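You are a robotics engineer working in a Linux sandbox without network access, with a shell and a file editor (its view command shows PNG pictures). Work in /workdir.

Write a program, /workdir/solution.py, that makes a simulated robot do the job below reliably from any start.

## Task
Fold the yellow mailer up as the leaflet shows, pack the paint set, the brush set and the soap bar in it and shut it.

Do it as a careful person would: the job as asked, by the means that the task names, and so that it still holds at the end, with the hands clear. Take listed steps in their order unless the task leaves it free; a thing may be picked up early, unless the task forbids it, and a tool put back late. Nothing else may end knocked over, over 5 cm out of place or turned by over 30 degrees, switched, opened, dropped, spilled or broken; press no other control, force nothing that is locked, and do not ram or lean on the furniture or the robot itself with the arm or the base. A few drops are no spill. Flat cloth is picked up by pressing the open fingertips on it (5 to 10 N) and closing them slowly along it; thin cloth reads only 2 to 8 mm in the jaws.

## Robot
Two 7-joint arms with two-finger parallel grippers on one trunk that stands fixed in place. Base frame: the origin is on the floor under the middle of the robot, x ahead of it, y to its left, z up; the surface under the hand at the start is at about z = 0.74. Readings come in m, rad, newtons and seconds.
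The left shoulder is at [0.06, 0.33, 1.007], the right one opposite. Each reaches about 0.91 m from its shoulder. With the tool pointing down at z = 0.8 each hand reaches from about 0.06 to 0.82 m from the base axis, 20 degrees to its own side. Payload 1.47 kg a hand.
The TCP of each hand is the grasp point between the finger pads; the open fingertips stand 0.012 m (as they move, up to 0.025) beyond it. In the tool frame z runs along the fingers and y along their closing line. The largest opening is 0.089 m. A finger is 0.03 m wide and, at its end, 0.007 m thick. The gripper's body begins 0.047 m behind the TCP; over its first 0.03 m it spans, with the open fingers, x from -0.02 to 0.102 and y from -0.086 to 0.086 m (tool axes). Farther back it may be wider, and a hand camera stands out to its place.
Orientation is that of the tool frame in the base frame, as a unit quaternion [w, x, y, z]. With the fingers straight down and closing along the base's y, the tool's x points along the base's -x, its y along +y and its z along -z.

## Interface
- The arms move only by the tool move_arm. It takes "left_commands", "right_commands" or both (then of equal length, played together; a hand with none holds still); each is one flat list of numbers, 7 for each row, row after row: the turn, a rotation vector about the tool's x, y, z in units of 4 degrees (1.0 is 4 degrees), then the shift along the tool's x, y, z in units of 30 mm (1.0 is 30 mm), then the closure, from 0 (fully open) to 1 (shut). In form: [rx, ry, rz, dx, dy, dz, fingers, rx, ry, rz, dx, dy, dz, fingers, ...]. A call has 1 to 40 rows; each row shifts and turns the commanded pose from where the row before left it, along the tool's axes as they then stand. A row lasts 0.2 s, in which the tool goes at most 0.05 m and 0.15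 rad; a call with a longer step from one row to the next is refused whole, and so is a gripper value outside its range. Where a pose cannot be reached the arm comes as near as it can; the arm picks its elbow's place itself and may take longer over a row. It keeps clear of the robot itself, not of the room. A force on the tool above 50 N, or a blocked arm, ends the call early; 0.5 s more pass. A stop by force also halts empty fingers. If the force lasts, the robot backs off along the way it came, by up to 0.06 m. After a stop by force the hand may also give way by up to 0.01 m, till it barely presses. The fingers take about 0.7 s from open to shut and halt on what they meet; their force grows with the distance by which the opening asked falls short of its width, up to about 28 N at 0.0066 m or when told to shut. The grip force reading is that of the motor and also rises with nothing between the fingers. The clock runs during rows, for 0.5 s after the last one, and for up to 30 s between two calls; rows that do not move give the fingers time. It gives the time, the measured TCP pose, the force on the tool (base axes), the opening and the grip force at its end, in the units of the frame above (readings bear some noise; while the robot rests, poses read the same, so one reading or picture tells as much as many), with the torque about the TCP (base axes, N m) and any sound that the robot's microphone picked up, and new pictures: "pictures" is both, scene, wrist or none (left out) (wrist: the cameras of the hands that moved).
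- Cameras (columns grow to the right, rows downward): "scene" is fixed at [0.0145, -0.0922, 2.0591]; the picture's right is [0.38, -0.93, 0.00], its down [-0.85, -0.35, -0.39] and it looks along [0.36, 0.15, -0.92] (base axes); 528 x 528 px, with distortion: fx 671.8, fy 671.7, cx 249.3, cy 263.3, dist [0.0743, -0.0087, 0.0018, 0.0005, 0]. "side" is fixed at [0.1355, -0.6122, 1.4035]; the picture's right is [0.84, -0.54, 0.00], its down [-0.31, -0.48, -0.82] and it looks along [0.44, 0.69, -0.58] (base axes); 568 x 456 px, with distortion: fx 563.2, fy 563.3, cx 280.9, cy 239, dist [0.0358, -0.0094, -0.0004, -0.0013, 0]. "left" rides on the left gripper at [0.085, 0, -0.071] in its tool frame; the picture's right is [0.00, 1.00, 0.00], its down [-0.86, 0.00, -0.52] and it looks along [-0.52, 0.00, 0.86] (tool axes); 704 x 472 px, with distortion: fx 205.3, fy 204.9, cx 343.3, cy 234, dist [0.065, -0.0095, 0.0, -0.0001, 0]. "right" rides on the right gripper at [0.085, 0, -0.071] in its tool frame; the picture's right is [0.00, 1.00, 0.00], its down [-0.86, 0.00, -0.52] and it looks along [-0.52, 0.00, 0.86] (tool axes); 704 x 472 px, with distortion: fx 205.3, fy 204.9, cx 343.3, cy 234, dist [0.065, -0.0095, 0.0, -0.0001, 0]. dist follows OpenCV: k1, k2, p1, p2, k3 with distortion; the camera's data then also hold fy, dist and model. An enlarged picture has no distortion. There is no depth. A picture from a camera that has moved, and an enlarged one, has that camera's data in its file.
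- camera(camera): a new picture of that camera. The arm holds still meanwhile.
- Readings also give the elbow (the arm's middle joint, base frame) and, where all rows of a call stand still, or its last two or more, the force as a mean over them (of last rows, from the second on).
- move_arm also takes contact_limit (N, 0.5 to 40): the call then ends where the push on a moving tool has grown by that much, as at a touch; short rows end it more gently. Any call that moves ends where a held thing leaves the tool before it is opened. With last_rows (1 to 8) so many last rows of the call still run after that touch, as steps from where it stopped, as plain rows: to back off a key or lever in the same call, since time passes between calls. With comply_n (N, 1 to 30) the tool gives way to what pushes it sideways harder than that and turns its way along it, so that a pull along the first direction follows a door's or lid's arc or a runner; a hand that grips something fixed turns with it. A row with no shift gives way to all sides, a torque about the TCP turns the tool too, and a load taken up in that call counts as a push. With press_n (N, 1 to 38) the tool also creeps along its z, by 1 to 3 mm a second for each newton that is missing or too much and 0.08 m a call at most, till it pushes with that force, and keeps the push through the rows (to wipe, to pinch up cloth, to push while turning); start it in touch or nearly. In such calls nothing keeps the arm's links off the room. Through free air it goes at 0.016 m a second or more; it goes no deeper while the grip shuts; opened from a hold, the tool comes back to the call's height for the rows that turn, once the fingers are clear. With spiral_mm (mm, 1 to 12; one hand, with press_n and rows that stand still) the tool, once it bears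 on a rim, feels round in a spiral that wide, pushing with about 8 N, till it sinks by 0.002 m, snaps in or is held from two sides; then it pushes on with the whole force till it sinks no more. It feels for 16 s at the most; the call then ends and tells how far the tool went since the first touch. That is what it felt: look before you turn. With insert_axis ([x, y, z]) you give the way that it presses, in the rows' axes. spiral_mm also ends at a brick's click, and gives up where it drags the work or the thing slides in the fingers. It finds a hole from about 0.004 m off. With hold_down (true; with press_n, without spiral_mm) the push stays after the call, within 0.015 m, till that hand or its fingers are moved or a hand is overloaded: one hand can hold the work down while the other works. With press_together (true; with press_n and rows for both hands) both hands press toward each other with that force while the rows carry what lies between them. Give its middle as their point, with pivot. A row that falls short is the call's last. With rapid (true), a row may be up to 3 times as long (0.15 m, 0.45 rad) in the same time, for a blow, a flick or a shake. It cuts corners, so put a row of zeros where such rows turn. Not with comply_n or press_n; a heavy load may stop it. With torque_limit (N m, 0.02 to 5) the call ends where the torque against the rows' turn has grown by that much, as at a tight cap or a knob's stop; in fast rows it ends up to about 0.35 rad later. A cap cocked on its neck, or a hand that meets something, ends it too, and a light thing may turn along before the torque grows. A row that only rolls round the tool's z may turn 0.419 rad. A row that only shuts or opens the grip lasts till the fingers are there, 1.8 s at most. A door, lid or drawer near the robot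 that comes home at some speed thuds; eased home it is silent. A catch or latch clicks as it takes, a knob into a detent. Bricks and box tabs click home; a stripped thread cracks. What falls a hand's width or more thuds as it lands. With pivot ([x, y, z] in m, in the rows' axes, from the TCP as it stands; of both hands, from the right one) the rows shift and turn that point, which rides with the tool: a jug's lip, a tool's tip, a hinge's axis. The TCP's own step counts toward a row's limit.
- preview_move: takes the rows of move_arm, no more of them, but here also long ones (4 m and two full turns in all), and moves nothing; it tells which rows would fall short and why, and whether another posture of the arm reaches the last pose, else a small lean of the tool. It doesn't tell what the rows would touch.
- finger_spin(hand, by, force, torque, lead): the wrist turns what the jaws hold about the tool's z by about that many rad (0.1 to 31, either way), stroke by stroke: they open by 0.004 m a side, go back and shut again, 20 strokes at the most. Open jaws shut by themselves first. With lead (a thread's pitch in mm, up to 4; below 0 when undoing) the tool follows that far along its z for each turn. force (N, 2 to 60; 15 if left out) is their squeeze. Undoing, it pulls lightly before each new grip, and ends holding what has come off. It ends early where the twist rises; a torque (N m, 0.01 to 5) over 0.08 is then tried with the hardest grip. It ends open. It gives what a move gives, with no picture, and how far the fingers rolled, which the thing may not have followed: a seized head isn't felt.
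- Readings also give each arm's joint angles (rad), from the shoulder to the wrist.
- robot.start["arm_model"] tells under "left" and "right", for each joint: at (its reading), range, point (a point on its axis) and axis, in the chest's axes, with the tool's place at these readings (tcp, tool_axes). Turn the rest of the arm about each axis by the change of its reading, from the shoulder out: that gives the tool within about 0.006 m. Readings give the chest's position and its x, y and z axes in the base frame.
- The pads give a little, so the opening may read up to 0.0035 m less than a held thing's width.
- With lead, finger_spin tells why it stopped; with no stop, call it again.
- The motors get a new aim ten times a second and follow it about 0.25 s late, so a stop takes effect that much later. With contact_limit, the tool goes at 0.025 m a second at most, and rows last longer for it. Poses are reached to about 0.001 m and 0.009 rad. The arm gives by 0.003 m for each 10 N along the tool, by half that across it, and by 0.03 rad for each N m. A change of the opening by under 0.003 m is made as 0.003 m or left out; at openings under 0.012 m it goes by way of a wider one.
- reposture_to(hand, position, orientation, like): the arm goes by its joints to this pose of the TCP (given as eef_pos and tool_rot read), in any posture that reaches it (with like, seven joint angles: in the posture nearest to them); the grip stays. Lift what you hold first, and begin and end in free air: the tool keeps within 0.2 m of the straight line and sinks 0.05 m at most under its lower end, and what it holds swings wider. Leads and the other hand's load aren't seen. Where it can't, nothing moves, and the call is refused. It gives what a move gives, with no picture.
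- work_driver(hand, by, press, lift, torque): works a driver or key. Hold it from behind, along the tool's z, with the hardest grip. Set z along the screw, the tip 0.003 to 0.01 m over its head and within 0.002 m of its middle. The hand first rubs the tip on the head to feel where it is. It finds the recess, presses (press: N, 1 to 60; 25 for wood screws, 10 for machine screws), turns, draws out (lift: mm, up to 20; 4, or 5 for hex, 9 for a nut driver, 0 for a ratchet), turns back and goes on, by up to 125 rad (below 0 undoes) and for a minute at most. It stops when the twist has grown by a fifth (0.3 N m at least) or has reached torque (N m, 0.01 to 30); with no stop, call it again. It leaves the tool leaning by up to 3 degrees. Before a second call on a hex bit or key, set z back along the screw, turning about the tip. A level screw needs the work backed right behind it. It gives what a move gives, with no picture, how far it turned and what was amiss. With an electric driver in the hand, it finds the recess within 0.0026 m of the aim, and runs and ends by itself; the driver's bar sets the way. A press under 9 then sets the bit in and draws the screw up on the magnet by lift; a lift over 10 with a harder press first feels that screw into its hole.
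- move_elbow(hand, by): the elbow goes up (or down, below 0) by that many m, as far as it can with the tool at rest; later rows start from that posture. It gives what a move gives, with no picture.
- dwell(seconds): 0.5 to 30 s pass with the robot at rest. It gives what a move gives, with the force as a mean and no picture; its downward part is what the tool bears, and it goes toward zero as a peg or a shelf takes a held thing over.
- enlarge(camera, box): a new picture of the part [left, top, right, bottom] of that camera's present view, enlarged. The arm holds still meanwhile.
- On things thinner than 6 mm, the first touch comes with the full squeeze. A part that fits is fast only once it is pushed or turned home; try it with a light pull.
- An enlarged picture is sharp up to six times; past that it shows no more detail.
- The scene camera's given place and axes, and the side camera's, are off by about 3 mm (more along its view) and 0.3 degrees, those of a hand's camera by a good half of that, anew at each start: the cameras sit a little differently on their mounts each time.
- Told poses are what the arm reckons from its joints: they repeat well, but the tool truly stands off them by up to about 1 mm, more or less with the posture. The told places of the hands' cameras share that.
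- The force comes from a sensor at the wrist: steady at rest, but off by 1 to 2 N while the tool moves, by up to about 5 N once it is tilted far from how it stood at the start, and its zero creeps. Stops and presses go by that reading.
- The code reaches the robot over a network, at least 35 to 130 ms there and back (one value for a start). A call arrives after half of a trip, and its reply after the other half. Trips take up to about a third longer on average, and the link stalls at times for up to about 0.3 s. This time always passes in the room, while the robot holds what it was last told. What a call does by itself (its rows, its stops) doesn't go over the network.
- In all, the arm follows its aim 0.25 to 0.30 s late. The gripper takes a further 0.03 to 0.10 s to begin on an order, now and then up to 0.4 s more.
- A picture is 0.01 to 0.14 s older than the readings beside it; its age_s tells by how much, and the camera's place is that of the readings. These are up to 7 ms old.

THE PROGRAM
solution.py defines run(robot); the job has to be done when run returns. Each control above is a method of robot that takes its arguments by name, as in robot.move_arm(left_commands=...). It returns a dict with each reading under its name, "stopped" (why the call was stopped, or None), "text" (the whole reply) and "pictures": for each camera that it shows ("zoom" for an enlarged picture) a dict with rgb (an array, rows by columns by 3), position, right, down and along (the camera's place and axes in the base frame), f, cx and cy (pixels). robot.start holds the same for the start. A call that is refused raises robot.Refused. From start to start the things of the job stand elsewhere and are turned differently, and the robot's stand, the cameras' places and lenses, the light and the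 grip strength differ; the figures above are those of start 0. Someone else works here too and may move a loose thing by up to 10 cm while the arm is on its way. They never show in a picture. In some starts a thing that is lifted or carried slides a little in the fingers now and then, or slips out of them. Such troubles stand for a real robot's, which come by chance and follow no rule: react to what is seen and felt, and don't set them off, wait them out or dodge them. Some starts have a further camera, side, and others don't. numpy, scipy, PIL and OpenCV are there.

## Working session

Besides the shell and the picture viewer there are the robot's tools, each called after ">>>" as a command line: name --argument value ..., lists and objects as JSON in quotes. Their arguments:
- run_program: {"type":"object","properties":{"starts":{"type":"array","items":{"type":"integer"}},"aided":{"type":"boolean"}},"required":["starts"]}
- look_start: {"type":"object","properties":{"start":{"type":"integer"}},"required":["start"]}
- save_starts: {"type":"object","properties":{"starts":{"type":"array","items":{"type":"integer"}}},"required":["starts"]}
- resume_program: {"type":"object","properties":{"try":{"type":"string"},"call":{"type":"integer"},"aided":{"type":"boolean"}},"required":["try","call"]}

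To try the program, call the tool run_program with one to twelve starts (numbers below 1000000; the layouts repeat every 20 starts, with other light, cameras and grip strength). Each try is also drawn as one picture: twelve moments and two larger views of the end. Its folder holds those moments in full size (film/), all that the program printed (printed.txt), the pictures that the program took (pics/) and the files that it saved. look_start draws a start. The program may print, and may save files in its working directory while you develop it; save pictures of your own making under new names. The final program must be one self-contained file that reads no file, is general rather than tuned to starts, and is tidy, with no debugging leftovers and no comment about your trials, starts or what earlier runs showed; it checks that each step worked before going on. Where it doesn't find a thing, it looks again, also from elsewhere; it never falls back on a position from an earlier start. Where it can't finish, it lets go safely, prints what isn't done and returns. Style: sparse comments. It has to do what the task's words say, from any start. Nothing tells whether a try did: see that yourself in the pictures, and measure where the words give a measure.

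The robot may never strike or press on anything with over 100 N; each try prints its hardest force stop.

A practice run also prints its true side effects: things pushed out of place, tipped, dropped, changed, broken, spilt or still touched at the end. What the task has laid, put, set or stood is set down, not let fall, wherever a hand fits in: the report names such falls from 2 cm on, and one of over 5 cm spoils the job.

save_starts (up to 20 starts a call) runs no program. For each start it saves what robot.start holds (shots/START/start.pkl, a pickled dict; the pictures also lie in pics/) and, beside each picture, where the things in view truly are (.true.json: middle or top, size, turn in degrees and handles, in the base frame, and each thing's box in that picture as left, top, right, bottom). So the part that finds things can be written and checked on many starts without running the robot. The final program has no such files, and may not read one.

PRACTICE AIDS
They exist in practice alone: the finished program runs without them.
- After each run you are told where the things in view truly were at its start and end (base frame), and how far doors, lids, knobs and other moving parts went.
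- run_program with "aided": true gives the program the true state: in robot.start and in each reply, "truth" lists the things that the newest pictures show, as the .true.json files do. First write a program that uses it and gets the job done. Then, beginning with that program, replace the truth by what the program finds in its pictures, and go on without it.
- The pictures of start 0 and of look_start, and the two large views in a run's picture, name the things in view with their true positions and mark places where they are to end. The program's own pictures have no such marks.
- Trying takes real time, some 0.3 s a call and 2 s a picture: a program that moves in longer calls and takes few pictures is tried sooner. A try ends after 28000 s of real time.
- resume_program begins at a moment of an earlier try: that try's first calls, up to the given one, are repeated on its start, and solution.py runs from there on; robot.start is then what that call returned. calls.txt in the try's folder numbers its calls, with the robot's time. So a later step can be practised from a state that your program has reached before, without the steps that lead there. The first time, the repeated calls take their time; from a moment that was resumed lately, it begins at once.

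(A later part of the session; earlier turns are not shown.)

>>> run_program --starts '[136,137,138,139,140,141,142,143,144,145,146,147]'

```text
start 136: the program ran to its end; ended at 824 s after 384 calls; force stops 0; side effects: none; picture: runs/104_start136/film.png
truly, at the start (base frame, m): yellow mailer middle [0.392, 0.094, 0.741], turned -99.0 degrees; paint set middle [0.55, 0.302, 0.749], turned 77.0 degrees; yellow mailer inside top [0.396, 0.093, 0.743], turned -99.0 degrees; brush set middle [0.417, -0.283, 0.748], turned -87.0 degrees; soap bar middle [0.521, 0.431, 0.749], turned -153.0 degrees; yellow mailer right wall top middle [0.367, -0.064, 0.741], turned to 0.0 degrees (shut 90.0, open 0.0); yellow mailer right outer wall middle [0.372, -0.029, 0.741], turned to 0.0 degrees (shut 90.0, open 0.0); yellow mailer right inner wall middle [0.361, -0.098, 0.741], turned to 0.0 degrees (shut 90.0, open 0.0); yellow mailer right back ear middle [0.464, -0.036, 0.741], turned to 0.0 degrees (shut 90.0, open 0.0); yellow mailer left inner wall middle [0.423, 0.286, 0.741], turned to 0.0 degrees (shut 90.0, open 0.0); yellow mailer right front ear middle [0.283, -0.007, 0.741], turned to -0.0 degrees (shut 90.0, open 0.0); yellow mailer left wall top middle [0.418, 0.252, 0.741], turned to 0.0 degrees (shut 90.0, open 0.0); yellow mailer left outer wall middle [0.412, 0.217, 0.741], turned to 0.0 degrees (shut 90.0, open 0.0); yellow mailer back wall middle [0.484, 0.079, 0.741], turned to -0.0 degrees (shut 90.0, open 0.0); yellow mailer right lid wing middle [0.558, -0.04, 0.741], turned to 0.0 degrees (shut 90.0, open 0.0); yellow mailer left front ear middle [0.32, 0.225, 0.741], turned to -0.0 degrees (shut 90.0, open 0.0)
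truly, at the end (base frame, m): yellow mailer middle [0.525, 0.0, 0.741], turned -89.0 degrees; paint set middle [0.526, 0.017, 0.752], turned -179.0 degrees; yellow mailer inside top [0.529, 0.0, 0.743], turned -89.0 degrees; brush set middle [0.514, -0.001, 0.769], turned 90.0 degrees; soap bar middle [0.518, -0.051, 0.752], turned 0.0 degrees; yellow mailer left wall top middle [0.523, 0.091, 0.804], turned to 92.8 degrees (shut 90.0, open 0.0); yellow mailer right wall top middle [0.526, -0.09, 0.804], turned to 92.8 degrees (shut 90.0, open 0.0); yellow mailer left front ear middle [0.489, 0.09, 0.772], turned to 89.5 degrees (shut 90.0, open 0.0); yellow mailer right front ear middle [0.492, -0.09, 0.772], turned to 89.5 degrees (shut 90.0, open 0.0); yellow mailer left outer wall middle [0.523, 0.094, 0.773], turned to 89.6 degrees (shut 90.0, open 0.0); yellow mailer right outer wall middle [0.526, -0.093, 0.773], turned to 89.6 degrees (shut 90.0, open 0.0); yellow mailer left lid wing middle [0.523, 0.083, 0.779], turned to 89.0 degrees (shut 90.0, open 0.0); yellow mailer left inner wall middle [0.523, 0.087, 0.773], turned to 86.5 degrees (shut 90.0, open 0.0); yellow mailer right lid wing middle [0.526, -0.082, 0.779], turned to 89.0 degrees (shut 90.0, open 0.0); yellow mailer right inner wall middle [0.526, -0.086, 0.773], turned to 86.5 degrees (shut 90.0, open 0.0); yellow mailer left back ear middle [0.557, 0.091, 0.771], turned to 89.6 degrees (shut 90.0, open 0.0)
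truly, parts that move: yellow mailer right wall top turns from 90 (shut) to 0 (open) degrees: 0 at the start, 0 to 98.2 on the way, 92.8 at the end; yellow mailer right outer wall turns from 90 (shut) to 0 (open) degrees: 0 at the start, 0 to 93.2 on the way, 89.6 at the end; yellow mailer right inner wall turns from 90 (shut) to 0 (open) degrees: 0 at the start, 0 to 109 on the way, 86.5 at the end; yellow mailer right back ear turns from 90 (shut) to 0 (open) degrees: 0 at the start, -1.2 to 151.8 on the way, 89.6 at the end; yellow mailer left inner wall turns from 90 (shut) to 0 (open) degrees: 0 at the start, 0 to 107.4 on the way, 86.5 at the end; yellow mailer right front ear turns from 90 (shut) to 0 (open) degrees: -0 at the start, -0.3 to 147.3 on the way, 89.5 at the end; yellow mailer left wall top turns from 90 (shut) to 0 (open) degrees: 0 at the start, 0 to 98.4 on the way, 92.8 at the end; yellow mailer left outer wall turns from 90 (shut) to 0 (open) degrees: 0 at the start, 0 to 90.4 on the way, 89.6 at the end
The mailer is packed and shut.

start 137: the program ran to its end; ended at 907 s after 432 calls; force stops 0; side effects: none; picture: runs/104_start137/film.png
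truly, at the start (base frame, m): yellow mailer middle [0.474, 0.013, 0.741], turned -60.0 degrees; paint set middle [0.462, 0.258, 0.749], turned 58.0 degrees; yellow mailer inside top [0.477, 0.015, 0.743], turned -60.0 degrees; brush set middle [0.459, -0.476, 0.748], turned -21.0 degrees; soap bar middle [0.602, 0.367, 0.749], turned 167.0 degrees; yellow mailer right front ear middle [0.453, -0.135, 0.741], turned to -0.0 degrees (shut 90.0, open 0.0); yellow mailer left wall top middle [0.394, 0.151, 0.741], turned to 0.0 degrees (shut 90.0, open 0.0); yellow mailer left outer wall middle [0.411, 0.121, 0.741], turned to 0.0 degrees (shut 90.0, open 0.0); yellow mailer left inner wall middle [0.376, 0.181, 0.741], turned to 0.0 degrees (shut 90.0, open 0.0); yellow mailer left back ear middle [0.494, 0.16, 0.741], turned to 0.0 degrees (shut 90.0, open 0.0); yellow mailer right wall top middle [0.554, -0.125, 0.741], turned to 0.0 degrees (shut 90.0, open 0.0); yellow mailer right inner wall middle [0.571, -0.155, 0.741], turned to 0.0 degrees (shut 90.0, open 0.0); yellow mailer right outer wall middle [0.536, -0.095, 0.741], turned to 0.0 degrees (shut 90.0, open 0.0); yellow mailer left front ear middle [0.336, 0.068, 0.741], turned to -0.0 degrees (shut 90.0, open 0.0); yellow mailer front wall middle [0.393, -0.034, 0.741], turned to 0.0 degrees (shut 90.0, open 0.0); yellow mailer left lid wing middle [0.581, 0.197, 0.741], turned to 0.0 degrees (shut 90.0, open 0.0)
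truly, at the end (base frame, m): yellow mailer middle [0.525, -0.002, 0.741], turned -89.0 degrees; paint set middle [0.524, 0.015, 0.752], turned -178.0 degrees; brush set middle [0.514, -0.002, 0.769], turned -89.0 degrees; soap bar middle [0.522, -0.052, 0.752], turned 1.0 degrees; yellow mailer right wall top middle [0.526, -0.092, 0.804], turned to 92.9 degrees (shut 90.0, open 0.0); yellow mailer left wall top middle [0.524, 0.088, 0.804], turned to 92.9 degrees (shut 90.0, open 0.0); yellow mailer left front ear middle [0.49, 0.088, 0.772], turned to 89.5 degrees (shut 90.0, open 0.0); yellow mailer right outer wall middle [0.526, -0.095, 0.773], turned to 89.6 degrees (shut 90.0, open 0.0); yellow mailer left outer wall middle [0.524, 0.092, 0.773], turned to 89.6 degrees (shut 90.0, open 0.0); yellow mailer right lid wing middle [0.526, -0.084, 0.779], turned to 89.0 degrees (shut 90.0, open 0.0); yellow mailer right inner wall middle [0.526, -0.088, 0.773], turned to 86.4 degrees (shut 90.0, open 0.0); yellow mailer left lid wing middle [0.524, 0.081, 0.779], turned to 89.0 degrees (shut 90.0, open 0.0); yellow mailer left inner wall middle [0.524, 0.085, 0.773], turned to 86.4 degrees (shut 90.0, open 0.0); yellow mailer left back ear middle [0.557, 0.089, 0.771], turned to 89.6 degrees (shut 90.0, open 0.0); yellow mailer lid middle [0.525, -0.002, 0.802], turned to 91.0 degrees (shut 90.0, open 0.0); yellow mailer front wall middle [0.463, -0.002, 0.773], turned to 89.2 degrees (shut 90.0, open 0.0)
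truly, parts that move: yellow mailer right front ear turns from 90 (shut) to 0 (open) degrees: -0 at the start, -0.3 to 151.1 on the way, 89.5 at the end; yellow mailer left wall top turns from 90 (shut) to 0 (open) degrees: 0 at the start, -0.1 to 98.6 on the way, 92.9 at the end; yellow mailer left outer wall turns from 90 (shut) to 0 (open) degrees: 0 at the start, 0 to 90.4 on the way, 89.6 at the end; yellow mailer left inner wall turns from 90 (shut) to 0 (open) degrees: 0 at the start, 0 to 108.8 on the way, 86.4 at the end; yellow mailer left back ear turns from 90 (shut) to 0 (open) degrees: 0 at the start, -1.2 to 153.2 on the way, 89.6 at the end; yellow mailer right wall top turns from 90 (shut) to 0 (open) degrees: 0 at the start, -0.1 to 98.4 on the way, 92.9 at the end; yellow mailer right inner wall turns from 90 (shut) to 0 (open) degrees: 0 at the start, 0 to 109.2 on the way, 86.4 at the end; yellow mailer right outer wall turns from 90 (shut) to 0 (open) degrees: 0 at the start, 0 to 92 on the way, 89.6 at the end
The mailer is packed and shut.

start 138: the program ran to its end; ended at 804 s after 362 calls; force stops 0; side effects: none; picture: runs/104_start138/film.png
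truly, at the start (base frame, m): yellow mailer middle [0.354, 0.093, 0.741], turned -93.0 degrees; paint set middle [0.39, 0.465, 0.749], turned 149.0 degrees; yellow mailer inside top [0.358, 0.093, 0.743], turned -93.0 degrees; brush set middle [0.336, -0.245, 0.748], turned -72.0 degrees; soap bar middle [0.651, 0.383, 0.749], turned 110.0 degrees; yellow mailer right back ear middle [0.44, -0.028, 0.741], turned to 0.0 degrees (shut 90.0, open 0.0); yellow mailer back wall middle [0.447, 0.089, 0.741], turned to -0.0 degrees (shut 90.0, open 0.0); yellow mailer right lid wing middle [0.534, -0.021, 0.741], turned to 0.0 degrees (shut 90.0, open 0.0); yellow mailer lid middle [0.538, 0.084, 0.741], turned to -0.0 degrees (shut 90.0, open 0.0); yellow mailer right outer wall middle [0.348, -0.032, 0.741], turned to 0.0 degrees (shut 90.0, open 0.0); yellow mailer right wall top middle [0.346, -0.066, 0.741], turned to 0.0 degrees (shut 90.0, open 0.0); yellow mailer left inner wall middle [0.363, 0.287, 0.741], turned to 0.0 degrees (shut 90.0, open 0.0); yellow mailer right inner wall middle [0.344, -0.101, 0.741], turned to 0.0 degrees (shut 90.0, open 0.0); yellow mailer tuck flap middle [0.626, 0.08, 0.741], turned to -0.0 degrees (shut 90.0, open 0.0); yellow mailer left back ear middle [0.451, 0.206, 0.741], turned to 0.0 degrees (shut 90.0, open 0.0); yellow mailer left lid wing middle [0.544, 0.189, 0.741], turned to 0.0 degrees (shut 90.0, open 0.0)
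truly, at the end (base frame, m): yellow mailer middle [0.523, 0.0, 0.741], turned -90.0 degrees; paint set middle [0.523, 0.017, 0.752], turned 0.0 degrees; yellow mailer inside top [0.527, 0.0, 0.743], turned -90.0 degrees; brush set middle [0.512, -0.003, 0.769], turned -90.0 degrees; soap bar middle [0.517, -0.051, 0.752], turned 0.0 degrees; yellow mailer right wall top middle [0.523, -0.091, 0.804], turned to 92.8 degrees (shut 90.0, open 0.0); yellow mailer left wall top middle [0.523, 0.09, 0.804], turned to 93.0 degrees (shut 90.0, open 0.0); yellow mailer right front ear middle [0.489, -0.091, 0.772], turned to 89.5 degrees (shut 90.0, open 0.0); yellow mailer left front ear middle [0.488, 0.09, 0.772], turned to 89.5 degrees (shut 90.0, open 0.0); yellow mailer right outer wall middle [0.523, -0.094, 0.773], turned to 89.6 degrees (shut 90.0, open 0.0); yellow mailer left outer wall middle [0.523, 0.093, 0.773], turned to 89.6 degrees (shut 90.0, open 0.0); yellow mailer right lid wing middle [0.524, -0.083, 0.779], turned to 89.0 degrees (shut 90.0, open 0.0); yellow mailer right inner wall middle [0.523, -0.087, 0.773], turned to 86.6 degrees (shut 90.0, open 0.0); yellow mailer left lid wing middle [0.523, 0.082, 0.779], turned to 89.0 degrees (shut 90.0, open 0.0); yellow mailer left inner wall middle [0.523, 0.086, 0.773], turned to 86.4 degrees (shut 90.0, open 0.0); yellow mailer right back ear middle [0.557, -0.09, 0.771], turned to 89.6 degrees (shut 90.0, open 0.0)
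truly, parts that move: yellow mailer right back ear turns from 90 (shut) to 0 (open) degrees: 0 at the start, -1.2 to 151.8 on the way, 89.6 at the end; yellow mailer back wall turns from 90 (shut) to 0 (open) degrees: -0 at the start, -0 to 136.4 on the way, 91.2 at the end; yellow mailer right lid wing turns from 90 (shut) to 0 (open) degrees: 0 at the start, 0 to 93.3 on the way, 89 at the end; yellow mailer lid turns from 90 (shut) to 0 (open) degrees: -0 at the start, -1.4 to 91 on the way, 91 at the end; yellow mailer right outer wall turns from 90 (shut) to 0 (open) degrees: 0 at the start, 0 to 92.9 on the way, 89.6 at the end; yellow mailer right wall top turns from 90 (shut) to 0 (open) degrees: 0 at the start, -0.1 to 98.3 on the way, 92.8 at the end; yellow mailer left inner wall turns from 90 (shut) to 0 (open) degrees: 0 at the start, 0 to 109.2 on the way, 86.4 at the end; yellow mailer right inner wall turns from 90 (shut) to 0 (open) degrees: 0 at the start, 0 to 107.4 on the way, 86.6 at the end
The mailer is packed and shut.

start 139: the program ran to its end; ended at 882 s after 403 calls; force stops 0; side effects: none; picture: runs/104_start139/film.png
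truly, at the start (base frame, m): yellow mailer middle [0.563, 0.087, 0.741], turned -78.0 degrees; paint set middle [0.6, 0.406, 0.749], turned 152.0 degrees; yellow mailer inside top [0.567, 0.088, 0.743], turned -78.0 degrees; brush set middle [0.631, -0.227, 0.748], turned 127.0 degrees; soap bar middle [0.825, 0.364, 0.749], turned -159.0 degrees; yellow mailer right front ear middle [0.497, -0.046, 0.741], turned to -0.0 degrees (shut 90.0, open 0.0); yellow mailer right wall top middle [0.595, -0.069, 0.741], turned to 0.0 degrees (shut 90.0, open 0.0); yellow mailer right outer wall middle [0.588, -0.035, 0.741], turned to 0.0 degrees (shut 90.0, open 0.0); yellow mailer right inner wall middle [0.602, -0.103, 0.741], turned to 0.0 degrees (shut 90.0, open 0.0); yellow mailer front wall middle [0.472, 0.068, 0.741], turned to 0.0 degrees (shut 90.0, open 0.0); yellow mailer left inner wall middle [0.524, 0.277, 0.741], turned to 0.0 degrees (shut 90.0, open 0.0); yellow mailer left front ear middle [0.449, 0.184, 0.741], turned to -0.0 degrees (shut 90.0, open 0.0); yellow mailer left wall top middle [0.53, 0.244, 0.741], turned to 0.0 degrees (shut 90.0, open 0.0); yellow mailer left outer wall middle [0.538, 0.21, 0.741], turned to 0.0 degrees (shut 90.0, open 0.0); yellow mailer right back ear middle [0.676, -0.009, 0.741], turned to 0.0 degrees (shut 90.0, open 0.0); yellow mailer left back ear middle [0.629, 0.221, 0.741], turned to 0.0 degrees (shut 90.0, open 0.0)
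truly, at the end (base frame, m): yellow mailer middle [0.524, 0.0, 0.741], turned -90.0 degrees; paint set middle [0.523, 0.019, 0.752], turned 0.0 degrees; brush set middle [0.512, -0.004, 0.769], turned 90.0 degrees; soap bar middle [0.516, -0.05, 0.752], turned 0.0 degrees; yellow mailer left wall top middle [0.524, 0.091, 0.804], turned to 92.8 degrees (shut 90.0, open 0.0); yellow mailer right wall top middle [0.524, -0.09, 0.804], turned to 93.0 degrees (shut 90.0, open 0.0); yellow mailer left front ear middle [0.49, 0.091, 0.772], turned to 89.5 degrees (shut 90.0, open 0.0); yellow mailer left outer wall middle [0.524, 0.094, 0.773], turned to 89.6 degrees (shut 90.0, open 0.0); yellow mailer right outer wall middle [0.524, -0.093, 0.773], turned to 89.6 degrees (shut 90.0, open 0.0); yellow mailer left lid wing middle [0.524, 0.083, 0.779], turned to 89.0 degrees (shut 90.0, open 0.0); yellow mailer right lid wing middle [0.524, -0.082, 0.779], turned to 89.0 degrees (shut 90.0, open 0.0); yellow mailer left inner wall middle [0.524, 0.087, 0.773], turned to 86.5 degrees (shut 90.0, open 0.0); yellow mailer right inner wall middle [0.524, -0.086, 0.773], turned to 86.3 degrees (shut 90.0, open 0.0); yellow mailer left back ear middle [0.557, 0.091, 0.771], turned to 89.6 degrees (shut 90.0, open 0.0); yellow mailer right back ear middle [0.558, -0.09, 0.771], turned to 89.6 degrees (shut 90.0, open 0.0)
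truly, parts that move: yellow mailer right front ear turns from 90 (shut) to 0 (open) degrees: -0 at the start, -0.2 to 149.6 on the way, 89.6 at the end; yellow mailer right wall top turns from 90 (shut) to 0 (open) degrees: 0 at the start, -0.1 to 98.2 on the way, 93 at the end; yellow mailer right outer wall turns from 90 (shut) to 0 (open) degrees: 0 at the start, 0 to 92.6 on the way, 89.6 at the end; yellow mailer right inner wall turns from 90 (shut) to 0 (open) degrees: 0 at the start, 0 to 108.9 on the way, 86.3 at the end; yellow mailer front wall turns from 90 (shut) to 0 (open) degrees: 0 at the start, 0 to 134.3 on the way, 89.1 at the end; yellow mailer left inner wall turns from 90 (shut) to 0 (open) degrees: 0 at the start, 0 to 109.3 on the way, 86.5 at the end; yellow mailer left front ear turns from 90 (shut) to 0 (open) degrees: -0 at the start, -0.2 to 148.9 on the way, 89.5 at the end; yellow mailer left wall top turns from 90 (shut) to 0 (open) degrees: 0 at the start, -0.1 to 98.4 on the way, 92.8 at the end
The mailer is packed and shut.

start 140: the program ran to its end; ended at 841 s after 388 calls; force stops 0; side effects: none; picture: runs/104_start140/film.png
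truly, at the start (base frame, m): yellow mailer middle [0.45, 0.025, 0.741], turned -92.0 degrees; paint set middle [0.398, 0.343, 0.749], turned -175.0 degrees; yellow mailer inside top [0.454, 0.025, 0.743], turned -92.0 degrees; brush set middle [0.649, -0.24, 0.748], turned -14.0 degrees; soap bar middle [0.6, 0.2, 0.749], turned 167.0 degrees; yellow mailer right wall top middle [0.445, -0.135, 0.741], turned to 0.0 degrees (shut 90.0, open 0.0); yellow mailer right inner wall middle [0.444, -0.169, 0.741], turned to 0.0 degrees (shut 90.0, open 0.0); yellow mailer right outer wall middle [0.446, -0.1, 0.741], turned to 0.0 degrees (shut 90.0, open 0.0); yellow mailer right front ear middle [0.354, -0.09, 0.741], turned to -0.0 degrees (shut 90.0, open 0.0); yellow mailer right back ear middle [0.538, -0.095, 0.741], turned to 0.0 degrees (shut 90.0, open 0.0); yellow mailer front wall middle [0.357, 0.028, 0.741], turned to 0.0 degrees (shut 90.0, open 0.0); yellow mailer back wall middle [0.543, 0.022, 0.741], turned to -0.0 degrees (shut 90.0, open 0.0); yellow mailer right lid wing middle [0.632, -0.086, 0.741], turned to 0.0 degrees (shut 90.0, open 0.0); yellow mailer left inner wall middle [0.455, 0.219, 0.741], turned to 0.0 degrees (shut 90.0, open 0.0); yellow mailer left wall top middle [0.454, 0.185, 0.741], turned to 0.0 degrees (shut 90.0, open 0.0); yellow mailer left outer wall middle [0.453, 0.15, 0.741], turned to 0.0 degrees (shut 90.0, open 0.0)
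truly, at the end (base frame, m): yellow mailer middle [0.522, -0.003, 0.741], turned -90.0 degrees; paint set middle [0.519, 0.013, 0.752], turned 1.0 degrees; yellow mailer inside top [0.526, -0.003, 0.743], turned -90.0 degrees; brush set middle [0.51, -0.005, 0.769], turned 90.0 degrees; soap bar middle [0.515, -0.054, 0.752], turned 1.0 degrees; yellow mailer right wall top middle [0.522, -0.094, 0.804], turned to 92.9 degrees (shut 90.0, open 0.0); yellow mailer left wall top middle [0.521, 0.087, 0.804], turned to 92.9 degrees (shut 90.0, open 0.0); yellow mailer right front ear middle [0.488, -0.094, 0.772], turned to 89.5 degrees (shut 90.0, open 0.0); yellow mailer left front ear middle [0.487, 0.087, 0.772], turned to 89.5 degrees (shut 90.0, open 0.0); yellow mailer right outer wall middle [0.522, -0.097, 0.773], turned to 89.6 degrees (shut 90.0, open 0.0); yellow mailer right lid wing middle [0.523, -0.086, 0.779], turned to 89.0 degrees (shut 90.0, open 0.0); yellow mailer left outer wall middle [0.521, 0.09, 0.773], turned to 89.6 degrees (shut 90.0, open 0.0); yellow mailer right inner wall middle [0.522, -0.09, 0.773], turned to 86.5 degrees (shut 90.0, open 0.0); yellow mailer left lid wing middle [0.521, 0.079, 0.779], turned to 89.0 degrees (shut 90.0, open 0.0); yellow mailer left inner wall middle [0.521, 0.083, 0.773], turned to 86.5 degrees (shut 90.0, open 0.0); yellow mailer right back ear middle [0.556, -0.093, 0.771], turned to 89.6 degrees (shut 90.0, open 0.0)
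truly, parts that move: yellow mailer right wall top turns from 90 (shut) to 0 (open) degrees: 0 at the start, 0 to 98.1 on the way, 92.9 at the end; yellow mailer right inner wall turns from 90 (shut) to 0 (open) degrees: 0 at the start, 0 to 109.6 on the way, 86.5 at the end; yellow mailer right outer wall turns from 90 (shut) to 0 (open) degrees: 0 at the start, 0 to 92.8 on the way, 89.6 at the end; yellow mailer right front ear turns from 90 (shut) to 0 (open) degrees: -0 at the start, -0.2 to 148.4 on the way, 89.5 at the end; yellow mailer right back ear turns from 90 (shut) to 0 (open) degrees: 0 at the start, -1.2 to 150.9 on the way, 89.6 at the end; yellow mailer front wall turns from 90 (shut) to 0 (open) degrees: 0 at the start, 0 to 134.1 on the way, 89.2 at the end; yellow mailer back wall turns from 90 (shut) to 0 (open) degrees: -0 at the start, -0 to 136.3 on the way, 91.2 at the end; yellow mailer right lid wing turns from 90 (shut) to 0 (open) degrees: 0 at the start, 0 to 94.6 on the way, 89 at the end
raise front: stopped in row 6 (left hand): the held thing left the tool; the commanded pose is now the measured one
The mailer is packed and shut.

start 141: the program ran to its end; ended at 906 s after 436 calls; force stops 0; side effects: none; picture: runs/104_start141/film.png
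truly, at the start (base frame, m): yellow mailer middle [0.512, -0.016, 0.741], turned -117.0 degrees; paint set middle [0.595, 0.306, 0.749], turned 62.0 degrees; yellow mailer inside top [0.515, -0.018, 0.743], turned -117.0 degrees; brush set middle [0.532, -0.291, 0.748], turned -118.0 degrees; soap bar middle [0.406, 0.406, 0.749], turned 18.0 degrees; yellow mailer left front ear middle [0.482, 0.13, 0.741], turned to -0.0 degrees (shut 90.0, open 0.0); yellow mailer right outer wall middle [0.455, -0.127, 0.741], turned to 0.0 degrees (shut 90.0, open 0.0); yellow mailer right wall top middle [0.44, -0.159, 0.741], turned to 0.0 degrees (shut 90.0, open 0.0); yellow mailer right inner wall middle [0.424, -0.189, 0.741], turned to 0.0 degrees (shut 90.0, open 0.0); yellow mailer left inner wall middle [0.599, 0.158, 0.741], turned to 0.0 degrees (shut 90.0, open 0.0); yellow mailer right front ear middle [0.377, -0.08, 0.741], turned to -0.0 degrees (shut 90.0, open 0.0); yellow mailer right back ear middle [0.541, -0.162, 0.741], turned to 0.0 degrees (shut 90.0, open 0.0); yellow mailer left wall top middle [0.583, 0.127, 0.741], turned to 0.0 degrees (shut 90.0, open 0.0); yellow mailer left outer wall middle [0.568, 0.096, 0.741], turned to 0.0 degrees (shut 90.0, open 0.0); yellow mailer front wall middle [0.429, 0.026, 0.741], turned to 0.0 degrees (shut 90.0, open 0.0); yellow mailer back wall middle [0.595, -0.058, 0.741], turned to -0.0 degrees (shut 90.0, open 0.0)
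truly, at the end (base frame, m): yellow mailer middle [0.528, -0.001, 0.741], turned -90.0 degrees; paint set middle [0.522, 0.018, 0.752], turned -179.0 degrees; yellow mailer inside top [0.532, -0.001, 0.743], turned -90.0 degrees; brush set middle [0.516, -0.005, 0.769], turned 90.0 degrees; soap bar middle [0.522, -0.05, 0.752], turned 180.0 degrees; yellow mailer right wall top middle [0.529, -0.092, 0.804], turned to 92.9 degrees (shut 90.0, open 0.0); yellow mailer left wall top middle [0.528, 0.089, 0.804], turned to 91.4 degrees (shut 90.0, open 0.0); yellow mailer right front ear middle [0.494, -0.092, 0.772], turned to 89.5 degrees (shut 90.0, open 0.0); yellow mailer left front ear middle [0.494, 0.089, 0.772], turned to 89.5 degrees (shut 90.0, open 0.0); yellow mailer right outer wall middle [0.529, -0.095, 0.773], turned to 89.6 degrees (shut 90.0, open 0.0); yellow mailer left outer wall middle [0.528, 0.092, 0.773], turned to 89.6 degrees (shut 90.0, open 0.0); yellow mailer right lid wing middle [0.529, -0.084, 0.779], turned to 89.0 degrees (shut 90.0, open 0.0); yellow mailer right inner wall middle [0.529, -0.088, 0.773], turned to 86.4 degrees (shut 90.0, open 0.0); yellow mailer left lid wing middle [0.529, 0.081, 0.779], turned to 89.0 degrees (shut 90.0, open 0.0); yellow mailer left inner wall middle [0.528, 0.085, 0.773], turned to 88.0 degrees (shut 90.0, open 0.0); yellow mailer right back ear middle [0.562, -0.091, 0.771], turned to 89.6 degrees (shut 90.0, open 0.0)
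truly, parts that move: yellow mailer left front ear turns from 90 (shut) to 0 (open) degrees: -0 at the start, -0.2 to 146.7 on the way, 89.5 at the end; yellow mailer right outer wall turns from 90 (shut) to 0 (open) degrees: 0 at the start, 0 to 93.2 on the way, 89.6 at the end; yellow mailer right wall top turns from 90 (shut) to 0 (open) degrees: 0 at the start, -0.1 to 98.2 on the way, 92.9 at the end; yellow mailer right inner wall turns from 90 (shut) to 0 (open) degrees: 0 at the start, 0 to 108.7 on the way, 86.4 at the end; yellow mailer left inner wall turns from 90 (shut) to 0 (open) degrees: 0 at the start, 0 to 108.8 on the way, 88 at the end; yellow mailer right front ear turns from 90 (shut) to 0 (open) degrees: -0 at the start, -0.2 to 149.9 on the way, 89.5 at the end; yellow mailer right back ear turns from 90 (shut) to 0 (open) degrees: 0 at the start, -1.3 to 150.6 on the way, 89.6 at the end; yellow mailer left wall top turns from 90 (shut) to 0 (open) degrees: 0 at the start, -0.1 to 98.4 on the way, 91.4 at the end
The mailer is packed and shut.

start 142: the program ran to its end; ended at 859 s after 398 calls; force stops 0; side effects: none; picture: runs/104_start142/film.png
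truly, at the start (base frame, m): yellow mailer middle [0.526, 0.121, 0.741], turned -83.0 degrees; paint set middle [0.699, 0.333, 0.749], turned 50.0 degrees; yellow mailer inside top [0.53, 0.122, 0.743], turned -83.0 degrees; brush set middle [0.651, -0.304, 0.748], turned 147.0 degrees; soap bar middle [0.726, 0.465, 0.749], turned -40.0 degrees; yellow mailer left inner wall middle [0.504, 0.314, 0.741], turned to 0.0 degrees (shut 90.0, open 0.0); yellow mailer left wall top middle [0.508, 0.28, 0.741], turned to 0.0 degrees (shut 90.0, open 0.0); yellow mailer left back ear middle [0.604, 0.248, 0.741], turned to 0.0 degrees (shut 90.0, open 0.0); yellow mailer left outer wall middle [0.512, 0.245, 0.741], turned to 0.0 degrees (shut 90.0, open 0.0); yellow mailer right inner wall middle [0.548, -0.072, 0.741], turned to 0.0 degrees (shut 90.0, open 0.0); yellow mailer right wall top middle [0.544, -0.038, 0.741], turned to 0.0 degrees (shut 90.0, open 0.0); yellow mailer right front ear middle [0.448, -0.006, 0.741], turned to -0.0 degrees (shut 90.0, open 0.0); yellow mailer right outer wall middle [0.54, -0.003, 0.741], turned to 0.0 degrees (shut 90.0, open 0.0); yellow mailer left lid wing middle [0.698, 0.247, 0.741], turned to 0.0 degrees (shut 90.0, open 0.0); yellow mailer left front ear middle [0.422, 0.227, 0.741], turned to -0.0 degrees (shut 90.0, open 0.0); yellow mailer right back ear middle [0.631, 0.015, 0.741], turned to 0.0 degrees (shut 90.0, open 0.0)
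truly, at the end (base frame, m): yellow mailer middle [0.53, 0.002, 0.741], turned -89.0 degrees; paint set middle [0.531, 0.021, 0.752], turned -179.0 degrees; yellow mailer inside top [0.534, 0.002, 0.743], turned -89.0 degrees; brush set middle [0.518, 0.001, 0.769], turned 90.0 degrees; soap bar middle [0.524, -0.048, 0.752], turned -180.0 degrees; yellow mailer left wall top middle [0.53, 0.092, 0.804], turned to 93.0 degrees (shut 90.0, open 0.0); yellow mailer right wall top middle [0.531, -0.088, 0.804], turned to 93.1 degrees (shut 90.0, open 0.0); yellow mailer left front ear middle [0.495, 0.092, 0.772], turned to 89.5 degrees (shut 90.0, open 0.0); yellow mailer right front ear middle [0.497, -0.089, 0.772], turned to 89.5 degrees (shut 90.0, open 0.0); yellow mailer left outer wall middle [0.53, 0.095, 0.773], turned to 89.6 degrees (shut 90.0, open 0.0); yellow mailer right outer wall middle [0.531, -0.092, 0.773], turned to 89.6 degrees (shut 90.0, open 0.0); yellow mailer left lid wing middle [0.53, 0.084, 0.779], turned to 89.0 degrees (shut 90.0, open 0.0); yellow mailer left inner wall middle [0.53, 0.088, 0.773], turned to 86.4 degrees (shut 90.0, open 0.0); yellow mailer right lid wing middle [0.531, -0.081, 0.779], turned to 89.0 degrees (shut 90.0, open 0.0); yellow mailer right inner wall middle [0.531, -0.085, 0.773], turned to 86.2 degrees (shut 90.0, open 0.0); yellow mailer left back ear middle [0.563, 0.092, 0.771], turned to 89.6 degrees (shut 90.0, open 0.0)
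truly, parts that move: yellow mailer left inner wall turns from 90 (shut) to 0 (open) degrees: 0 at the start, 0 to 109.1 on the way, 86.4 at the end; yellow mailer left wall top turns from 90 (shut) to 0 (open) degrees: 0 at the start, -0.1 to 98.5 on the way, 93 at the end; yellow mailer left back ear turns from 90 (shut) to 0 (open) degrees: 0 at the start, -1.4 to 151.3 on the way, 89.6 at the end; yellow mailer left outer wall turns from 90 (shut) to 0 (open) degrees: 0 at the start, 0 to 90.4 on the way, 89.6 at the end; yellow mailer right inner wall turns from 90 (shut) to 0 (open) degrees: 0 at the start, 0 to 109.9 on the way, 86.2 at the end; yellow mailer right wall top turns from 90 (shut) to 0 (open) degrees: 0 at the start, 0 to 98 on the way, 93.1 at the end; yellow mailer right front ear turns from 90 (shut) to 0 (open) degrees: -0 at the start, -0.1 to 149.4 on the way, 89.5 at the end; yellow mailer right outer wall turns from 90 (shut) to 0 (open) degrees: 0 at the start, 0 to 93 on the way, 89.6 at the end
pack: stopped in row 28 (left hand): the held thing left the tool; the commanded pose is now the measured one
The mailer is packed and shut.

start 143: the program ran to its end; ended at 835 s after 397 calls; force stops 0; side effects: none; picture: runs/104_start143/film.png
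truly, at the start (base frame, m): yellow mailer middle [0.495, 0.018, 0.741], turned -100.0 degrees; paint set middle [0.428, 0.251, 0.749], turned 168.0 degrees; yellow mailer inside top [0.499, 0.018, 0.743], turned -100.0 degrees; brush set middle [0.632, -0.39, 0.748], turned 110.0 degrees; soap bar middle [0.57, 0.439, 0.749], turned -48.0 degrees; yellow mailer right lid wing middle [0.658, -0.119, 0.741], turned to 0.0 degrees (shut 90.0, open 0.0); yellow mailer right back ear middle [0.564, -0.114, 0.741], turned to 0.0 degrees (shut 90.0, open 0.0); yellow mailer left inner wall middle [0.53, 0.209, 0.741], turned to 0.0 degrees (shut 90.0, open 0.0); yellow mailer left wall top middle [0.524, 0.176, 0.741], turned to 0.0 degrees (shut 90.0, open 0.0); yellow mailer right inner wall middle [0.46, -0.173, 0.741], turned to 0.0 degrees (shut 90.0, open 0.0); yellow mailer left front ear middle [0.426, 0.15, 0.741], turned to -0.0 degrees (shut 90.0, open 0.0); yellow mailer right wall top middle [0.466, -0.139, 0.741], turned to 0.0 degrees (shut 90.0, open 0.0); yellow mailer left outer wall middle [0.517, 0.141, 0.741], turned to 0.0 degrees (shut 90.0, open 0.0); yellow mailer right outer wall middle [0.472, -0.105, 0.741], turned to 0.0 degrees (shut 90.0, open 0.0); yellow mailer lid middle [0.676, -0.015, 0.741], turned to -0.0 degrees (shut 90.0, open 0.0); yellow mailer left back ear middle [0.606, 0.117, 0.741], turned to 0.0 degrees (shut 90.0, open 0.0)
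truly, at the end (base frame, m): yellow mailer middle [0.527, 0.001, 0.741], turned -90.0 degrees; paint set middle [0.523, 0.019, 0.752], turned 1.0 degrees; yellow mailer inside top [0.531, 0.001, 0.743], turned -90.0 degrees; brush set middle [0.514, 0.001, 0.769], turned 90.0 degrees; soap bar middle [0.519, -0.048, 0.752], turned 180.0 degrees; yellow mailer left wall top middle [0.526, 0.091, 0.804], turned to 93.0 degrees (shut 90.0, open 0.0); yellow mailer right wall top middle [0.527, -0.089, 0.804], turned to 92.9 degrees (shut 90.0, open 0.0); yellow mailer left front ear middle [0.492, 0.091, 0.772], turned to 89.5 degrees (shut 90.0, open 0.0); yellow mailer right front ear middle [0.493, -0.089, 0.772], turned to 89.5 degrees (shut 90.0, open 0.0); yellow mailer left outer wall middle [0.526, 0.094, 0.773], turned to 89.6 degrees (shut 90.0, open 0.0); yellow mailer right outer wall middle [0.527, -0.093, 0.773], turned to 89.6 degrees (shut 90.0, open 0.0); yellow mailer left lid wing middle [0.527, 0.083, 0.779], turned to 89.0 degrees (shut 90.0, open 0.0); yellow mailer left inner wall middle [0.526, 0.087, 0.773], turned to 86.4 degrees (shut 90.0, open 0.0); yellow mailer right lid wing middle [0.528, -0.082, 0.779], turned to 89.0 degrees (shut 90.0, open 0.0); yellow mailer right inner wall middle [0.527, -0.086, 0.773], turned to 86.4 degrees (shut 90.0, open 0.0); yellow mailer left back ear middle [0.56, 0.091, 0.771], turned to 89.6 degrees (shut 90.0, open 0.0)
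truly, parts that move: yellow mailer right lid wing turns from 90 (shut) to 0 (open) degrees: 0 at the start, 0 to 93.4 on the way, 89 at the end; yellow mailer right back ear turns from 90 (shut) to 0 (open) degrees: 0 at the start, -1.3 to 151.1 on the way, 89.6 at the end; yellow mailer left inner wall turns from 90 (shut) to 0 (open) degrees: 0 at the start, 0 to 109.1 on the way, 86.4 at the end; yellow mailer left wall top turns from 90 (shut) to 0 (open) degrees: 0 at the start, -0.1 to 98.5 on the way, 93 at the end; yellow mailer right inner wall turns from 90 (shut) to 0 (open) degrees: 0 at the start, 0 to 108.7 on the way, 86.4 at the end; yellow mailer left front ear turns from 90 (shut) to 0 (open) degrees: -0 at the start, -0.1 to 149.5 on the way, 89.5 at the end; yellow mailer right wall top turns from 90 (shut) to 0 (open) degrees: 0 at the start, 0 to 98.3 on the way, 92.9 at the end; yellow mailer left outer wall turns from 90 (shut) to 0 (open) degrees: 0 at the start, 0 to 90.4 on the way, 89.6 at the end
The mailer is packed and shut.

start 144: the program ran to its end; ended at 816 s after 389 calls; force stops 0; side effects: none; picture: runs/104_start144/film.png
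truly, at the start (base frame, m): yellow mailer middle [0.56, 0.035, 0.741], turned -83.0 degrees; paint set middle [0.449, 0.276, 0.749], turned -112.0 degrees; yellow mailer inside top [0.564, 0.035, 0.743], turned -83.0 degrees; brush set middle [0.511, -0.328, 0.748], turned 131.0 degrees; soap bar middle [0.559, 0.423, 0.749], turned 40.0 degrees; yellow mailer right front ear middle [0.482, -0.092, 0.741], turned to -0.0 degrees (shut 90.0, open 0.0); yellow mailer front wall middle [0.467, 0.024, 0.741], turned to 0.0 degrees (shut 90.0, open 0.0); yellow mailer right outer wall middle [0.574, -0.089, 0.741], turned to 0.0 degrees (shut 90.0, open 0.0); yellow mailer right wall top middle [0.578, -0.124, 0.741], turned to 0.0 degrees (shut 90.0, open 0.0); yellow mailer right inner wall middle [0.582, -0.158, 0.741], turned to 0.0 degrees (shut 90.0, open 0.0); yellow mailer left front ear middle [0.455, 0.141, 0.741], turned to -0.0 degrees (shut 90.0, open 0.0); yellow mailer left inner wall middle [0.537, 0.228, 0.741], turned to 0.0 degrees (shut 90.0, open 0.0); yellow mailer left wall top middle [0.541, 0.194, 0.741], turned to 0.0 degrees (shut 90.0, open 0.0); yellow mailer left outer wall middle [0.545, 0.159, 0.741], turned to 0.0 degrees (shut 90.0, open 0.0); yellow mailer right back ear middle [0.664, -0.071, 0.741], turned to 0.0 degrees (shut 90.0, open 0.0); yellow mailer back wall middle [0.652, 0.046, 0.741], turned to -0.0 degrees (shut 90.0, open 0.0)
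truly, at the end (base frame, m): yellow mailer middle [0.527, -0.004, 0.741], turned -89.0 degrees; paint set middle [0.53, 0.015, 0.752], turned 1.0 degrees; yellow mailer inside top [0.531, -0.004, 0.743], turned -89.0 degrees; brush set middle [0.515, -0.006, 0.769], turned 90.0 degrees; soap bar middle [0.52, -0.053, 0.752], turned -179.0 degrees; yellow mailer right wall top middle [0.528, -0.094, 0.804], turned to 93.2 degrees (shut 90.0, open 0.0); yellow mailer left wall top middle [0.525, 0.086, 0.804], turned to 93.0 degrees (shut 90.0, open 0.0); yellow mailer right front ear middle [0.493, -0.094, 0.772], turned to 89.5 degrees (shut 90.0, open 0.0); yellow mailer left front ear middle [0.491, 0.086, 0.772], turned to 89.5 degrees (shut 90.0, open 0.0); yellow mailer right outer wall middle [0.528, -0.097, 0.773], turned to 89.6 degrees (shut 90.0, open 0.0); yellow mailer right lid wing middle [0.528, -0.086, 0.779], turned to 89.0 degrees (shut 90.0, open 0.0); yellow mailer right inner wall middle [0.528, -0.09, 0.773], turned to 86.1 degrees (shut 90.0, open 0.0); yellow mailer left outer wall middle [0.525, 0.09, 0.773], turned to 89.6 degrees (shut 90.0, open 0.0); yellow mailer left lid wing middle [0.526, 0.079, 0.779], turned to 89.0 degrees (shut 90.0, open 0.0); yellow mailer left inner wall middle [0.526, 0.083, 0.773], turned to 86.4 degrees (shut 90.0, open 0.0); yellow mailer right back ear middle [0.561, -0.094, 0.771], turned to 89.6 degrees (shut 90.0, open 0.0)
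truly, parts that move: yellow mailer right front ear turns from 90 (shut) to 0 (open) degrees: -0 at the start, -0.4 to 148.4 on the way, 89.5 at the end; yellow mailer front wall turns from 90 (shut) to 0 (open) degrees: 0 at the start, 0 to 134.6 on the way, 89.2 at the end; yellow mailer right outer wall turns from 90 (shut) to 0 (open) degrees: 0 at the start, 0 to 93.2 on the way, 89.6 at the end; yellow mailer right wall top turns from 90 (shut) to 0 (open) degrees: 0 at the start, 0 to 98.1 on the way, 93.2 at the end; yellow mailer right inner wall turns from 90 (shut) to 0 (open) degrees: 0 at the start, 0 to 109.4 on the way, 86.1 at the end; yellow mailer left front ear turns from 90 (shut) to 0 (open) degrees: -0 at the start, -0.4 to 148.9 on the way, 89.5 at the end; yellow mailer left inner wall turns from 90 (shut) to 0 (open) degrees: 0 at the start, 0 to 109.4 on the way, 86.4 at the end; yellow mailer left wall top turns from 90 (shut) to 0 (open) degrees: 0 at the start, -0.1 to 98.4 on the way, 93 at the end
The mailer is packed and shut.

start 145: the program ran to its end; ended at 833 s after 390 calls; force stops 0; side effects: none; picture: runs/104_start145/film.png
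truly, at the start (base frame, m): yellow mailer middle [0.525, -0.076, 0.741], turned -88.0 degrees; paint set middle [0.626, 0.279, 0.749], turned -51.0 degrees; yellow mailer inside top [0.529, -0.076, 0.743], turned -88.0 degrees; brush set middle [0.714, -0.3, 0.748], turned -80.0 degrees; soap bar middle [0.684, 0.174, 0.749], turned -9.0 degrees; yellow mailer right outer wall middle [0.53, -0.201, 0.741], turned to 0.0 degrees (shut 90.0, open 0.0); yellow mailer right wall top middle [0.532, -0.236, 0.741], turned to 0.0 degrees (shut 90.0, open 0.0); yellow mailer right inner wall middle [0.533, -0.27, 0.741], turned to 0.0 degrees (shut 90.0, open 0.0); yellow mailer right back ear middle [0.621, -0.189, 0.741], turned to 0.0 degrees (shut 90.0, open 0.0); yellow mailer right front ear middle [0.438, -0.197, 0.741], turned to -0.0 degrees (shut 90.0, open 0.0); yellow mailer left inner wall middle [0.517, 0.118, 0.741], turned to 0.0 degrees (shut 90.0, open 0.0); yellow mailer back wall middle [0.618, -0.072, 0.741], turned to -0.0 degrees (shut 90.0, open 0.0); yellow mailer front wall middle [0.432, -0.08, 0.741], turned to 0.0 degrees (shut 90.0, open 0.0); yellow mailer left wall top middle [0.518, 0.084, 0.741], turned to 0.0 degrees (shut 90.0, open 0.0); yellow mailer left outer wall middle [0.519, 0.049, 0.741], turned to 0.0 degrees (shut 90.0, open 0.0); yellow mailer right lid wing middle [0.715, -0.173, 0.741], turned to 0.0 degrees (shut 90.0, open 0.0)
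truly, at the end (base frame, m): yellow mailer middle [0.526, -0.004, 0.741], turned -89.0 degrees; paint set middle [0.531, 0.013, 0.752], turned -179.0 degrees; yellow mailer inside top [0.53, -0.004, 0.743], turned -89.0 degrees; brush set middle [0.514, -0.007, 0.769], turned -90.0 degrees; soap bar middle [0.519, -0.056, 0.752], turned 179.0 degrees; yellow mailer right wall top middle [0.527, -0.095, 0.804], turned to 92.9 degrees (shut 90.0, open 0.0); yellow mailer left wall top middle [0.524, 0.086, 0.804], turned to 93.0 degrees (shut 90.0, open 0.0); yellow mailer right front ear middle [0.493, -0.095, 0.772], turned to 89.5 degrees (shut 90.0, open 0.0); yellow mailer left front ear middle [0.49, 0.085, 0.772], turned to 89.5 degrees (shut 90.0, open 0.0); yellow mailer right outer wall middle [0.527, -0.098, 0.773], turned to 89.6 degrees (shut 90.0, open 0.0); yellow mailer right lid wing middle [0.527, -0.087, 0.78], turned to 89.0 degrees (shut 90.0, open 0.0); yellow mailer left outer wall middle [0.524, 0.089, 0.773], turned to 89.6 degrees (shut 90.0, open 0.0); yellow mailer right inner wall middle [0.527, -0.091, 0.773], turned to 86.4 degrees (shut 90.0, open 0.0); yellow mailer left lid wing middle [0.524, 0.078, 0.78], turned to 89.0 degrees (shut 90.0, open 0.0); yellow mailer left inner wall middle [0.524, 0.082, 0.773], turned to 86.4 degrees (shut 90.0, open 0.0); yellow mailer right back ear middle [0.56, -0.094, 0.771], turned to 89.6 degrees (shut 90.0, open 0.0)
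truly, parts that move: yellow mailer right outer wall turns from 90 (shut) to 0 (open) degrees: 0 at the start, 0 to 93 on the way, 89.6 at the end; yellow mailer right wall top turns from 90 (shut) to 0 (open) degrees: 0 at the start, -0.1 to 98.3 on the way, 92.9 at the end; yellow mailer right inner wall turns from 90 (shut) to 0 (open) degrees: 0 at the start, 0 to 109.3 on the way, 86.4 at the end; yellow mailer right back ear turns from 90 (shut) to 0 (open) degrees: 0 at the start, -1.2 to 150.2 on the way, 89.6 at the end; yellow mailer right front ear turns from 90 (shut) to 0 (open) degrees: -0 at the start, -0.1 to 149.9 on the way, 89.5 at the end; yellow mailer left inner wall turns from 90 (shut) to 0 (open) degrees: 0 at the start, 0 to 109.1 on the way, 86.4 at the end; yellow mailer back wall turns from 90 (shut) to 0 (open) degrees: -0 at the start, -0.4 to 136.3 on the way, 91.2 at the end; yellow mailer front wall turns from 90 (shut) to 0 (open) degrees: 0 at the start, 0 to 134.1 on the way, 89.2 at the end
The mailer is packed and shut.

start 146: the program ran to its end; ended at 966 s after 460 calls; force stops 0; side effects: none; picture: runs/104_start146/film.png
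truly, at the start (base frame, m): yellow mailer middle [0.494, -0.164, 0.741], turned 3.0 degrees; paint set middle [0.519, 0.212, 0.749], turned 34.0 degrees; yellow mailer inside top [0.494, -0.16, 0.743], turned 3.0 degrees; brush set middle [0.481, -0.538, 0.748], turned -145.0 degrees; soap bar middle [0.384, 0.183, 0.749], turned -144.0 degrees; yellow mailer tuck flap middle [0.48, 0.108, 0.741], turned to -0.0 degrees (shut 90.0, open 0.0); yellow mailer lid middle [0.484, 0.02, 0.741], turned to -0.0 degrees (shut 90.0, open 0.0); yellow mailer left front ear middle [0.382, -0.262, 0.741], turned to -0.0 degrees (shut 90.0, open 0.0); yellow mailer left outer wall middle [0.369, -0.171, 0.741], turned to -0.0 degrees (shut 90.0, open 0.0); yellow mailer left lid wing middle [0.379, 0.016, 0.741], turned to 0.0 degrees (shut 90.0, open 0.0); yellow mailer left wall top middle [0.334, -0.172, 0.741], turned to 0.0 degrees (shut 90.0, open 0.0); yellow mailer front wall middle [0.499, -0.257, 0.741], turned to 0.0 degrees (shut 90.0, open 0.0); yellow mailer left inner wall middle [0.3, -0.174, 0.741], turned to 0.0 degrees (shut 90.0, open 0.0); yellow mailer right lid wing middle [0.59, 0.027, 0.741], turned to 0.0 degrees (shut 90.0, open 0.0); yellow mailer left back ear middle [0.372, -0.079, 0.741], turned to 0.0 degrees (shut 90.0, open 0.0); yellow mailer back wall middle [0.489, -0.071, 0.741], turned to -0.0 degrees (shut 90.0, open 0.0)
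truly, at the end (base frame, m): yellow mailer middle [0.523, 0.001, 0.741], turned -88.0 degrees; paint set middle [0.527, 0.02, 0.752], turned -178.0 degrees; yellow mailer inside top [0.527, 0.001, 0.743], turned -88.0 degrees; brush set middle [0.511, 0.002, 0.769], turned 92.0 degrees; soap bar middle [0.519, -0.047, 0.752], turned 1.0 degrees; yellow mailer left wall top middle [0.521, 0.091, 0.804], turned to 93.0 degrees (shut 90.0, open 0.0); yellow mailer right wall top middle [0.526, -0.089, 0.804], turned to 92.8 degrees (shut 90.0, open 0.0); yellow mailer left front ear middle [0.487, 0.09, 0.772], turned to 89.5 degrees (shut 90.0, open 0.0); yellow mailer right front ear middle [0.491, -0.09, 0.772], turned to 89.5 degrees (shut 90.0, open 0.0); yellow mailer left outer wall middle [0.521, 0.095, 0.773], turned to 89.6 degrees (shut 90.0, open 0.0); yellow mailer right outer wall middle [0.526, -0.092, 0.773], turned to 89.6 degrees (shut 90.0, open 0.0); yellow mailer left lid wing middle [0.521, 0.083, 0.779], turned to 89.0 degrees (shut 90.0, open 0.0); yellow mailer left inner wall middle [0.521, 0.087, 0.773], turned to 86.4 degrees (shut 90.0, open 0.0); yellow mailer right lid wing middle [0.526, -0.081, 0.779], turned to 89.0 degrees (shut 90.0, open 0.0); yellow mailer right inner wall middle [0.526, -0.085, 0.773], turned to 86.5 degrees (shut 90.0, open 0.0); yellow mailer left back ear middle [0.554, 0.092, 0.771], turned to 89.6 degrees (shut 90.0, open 0.0)
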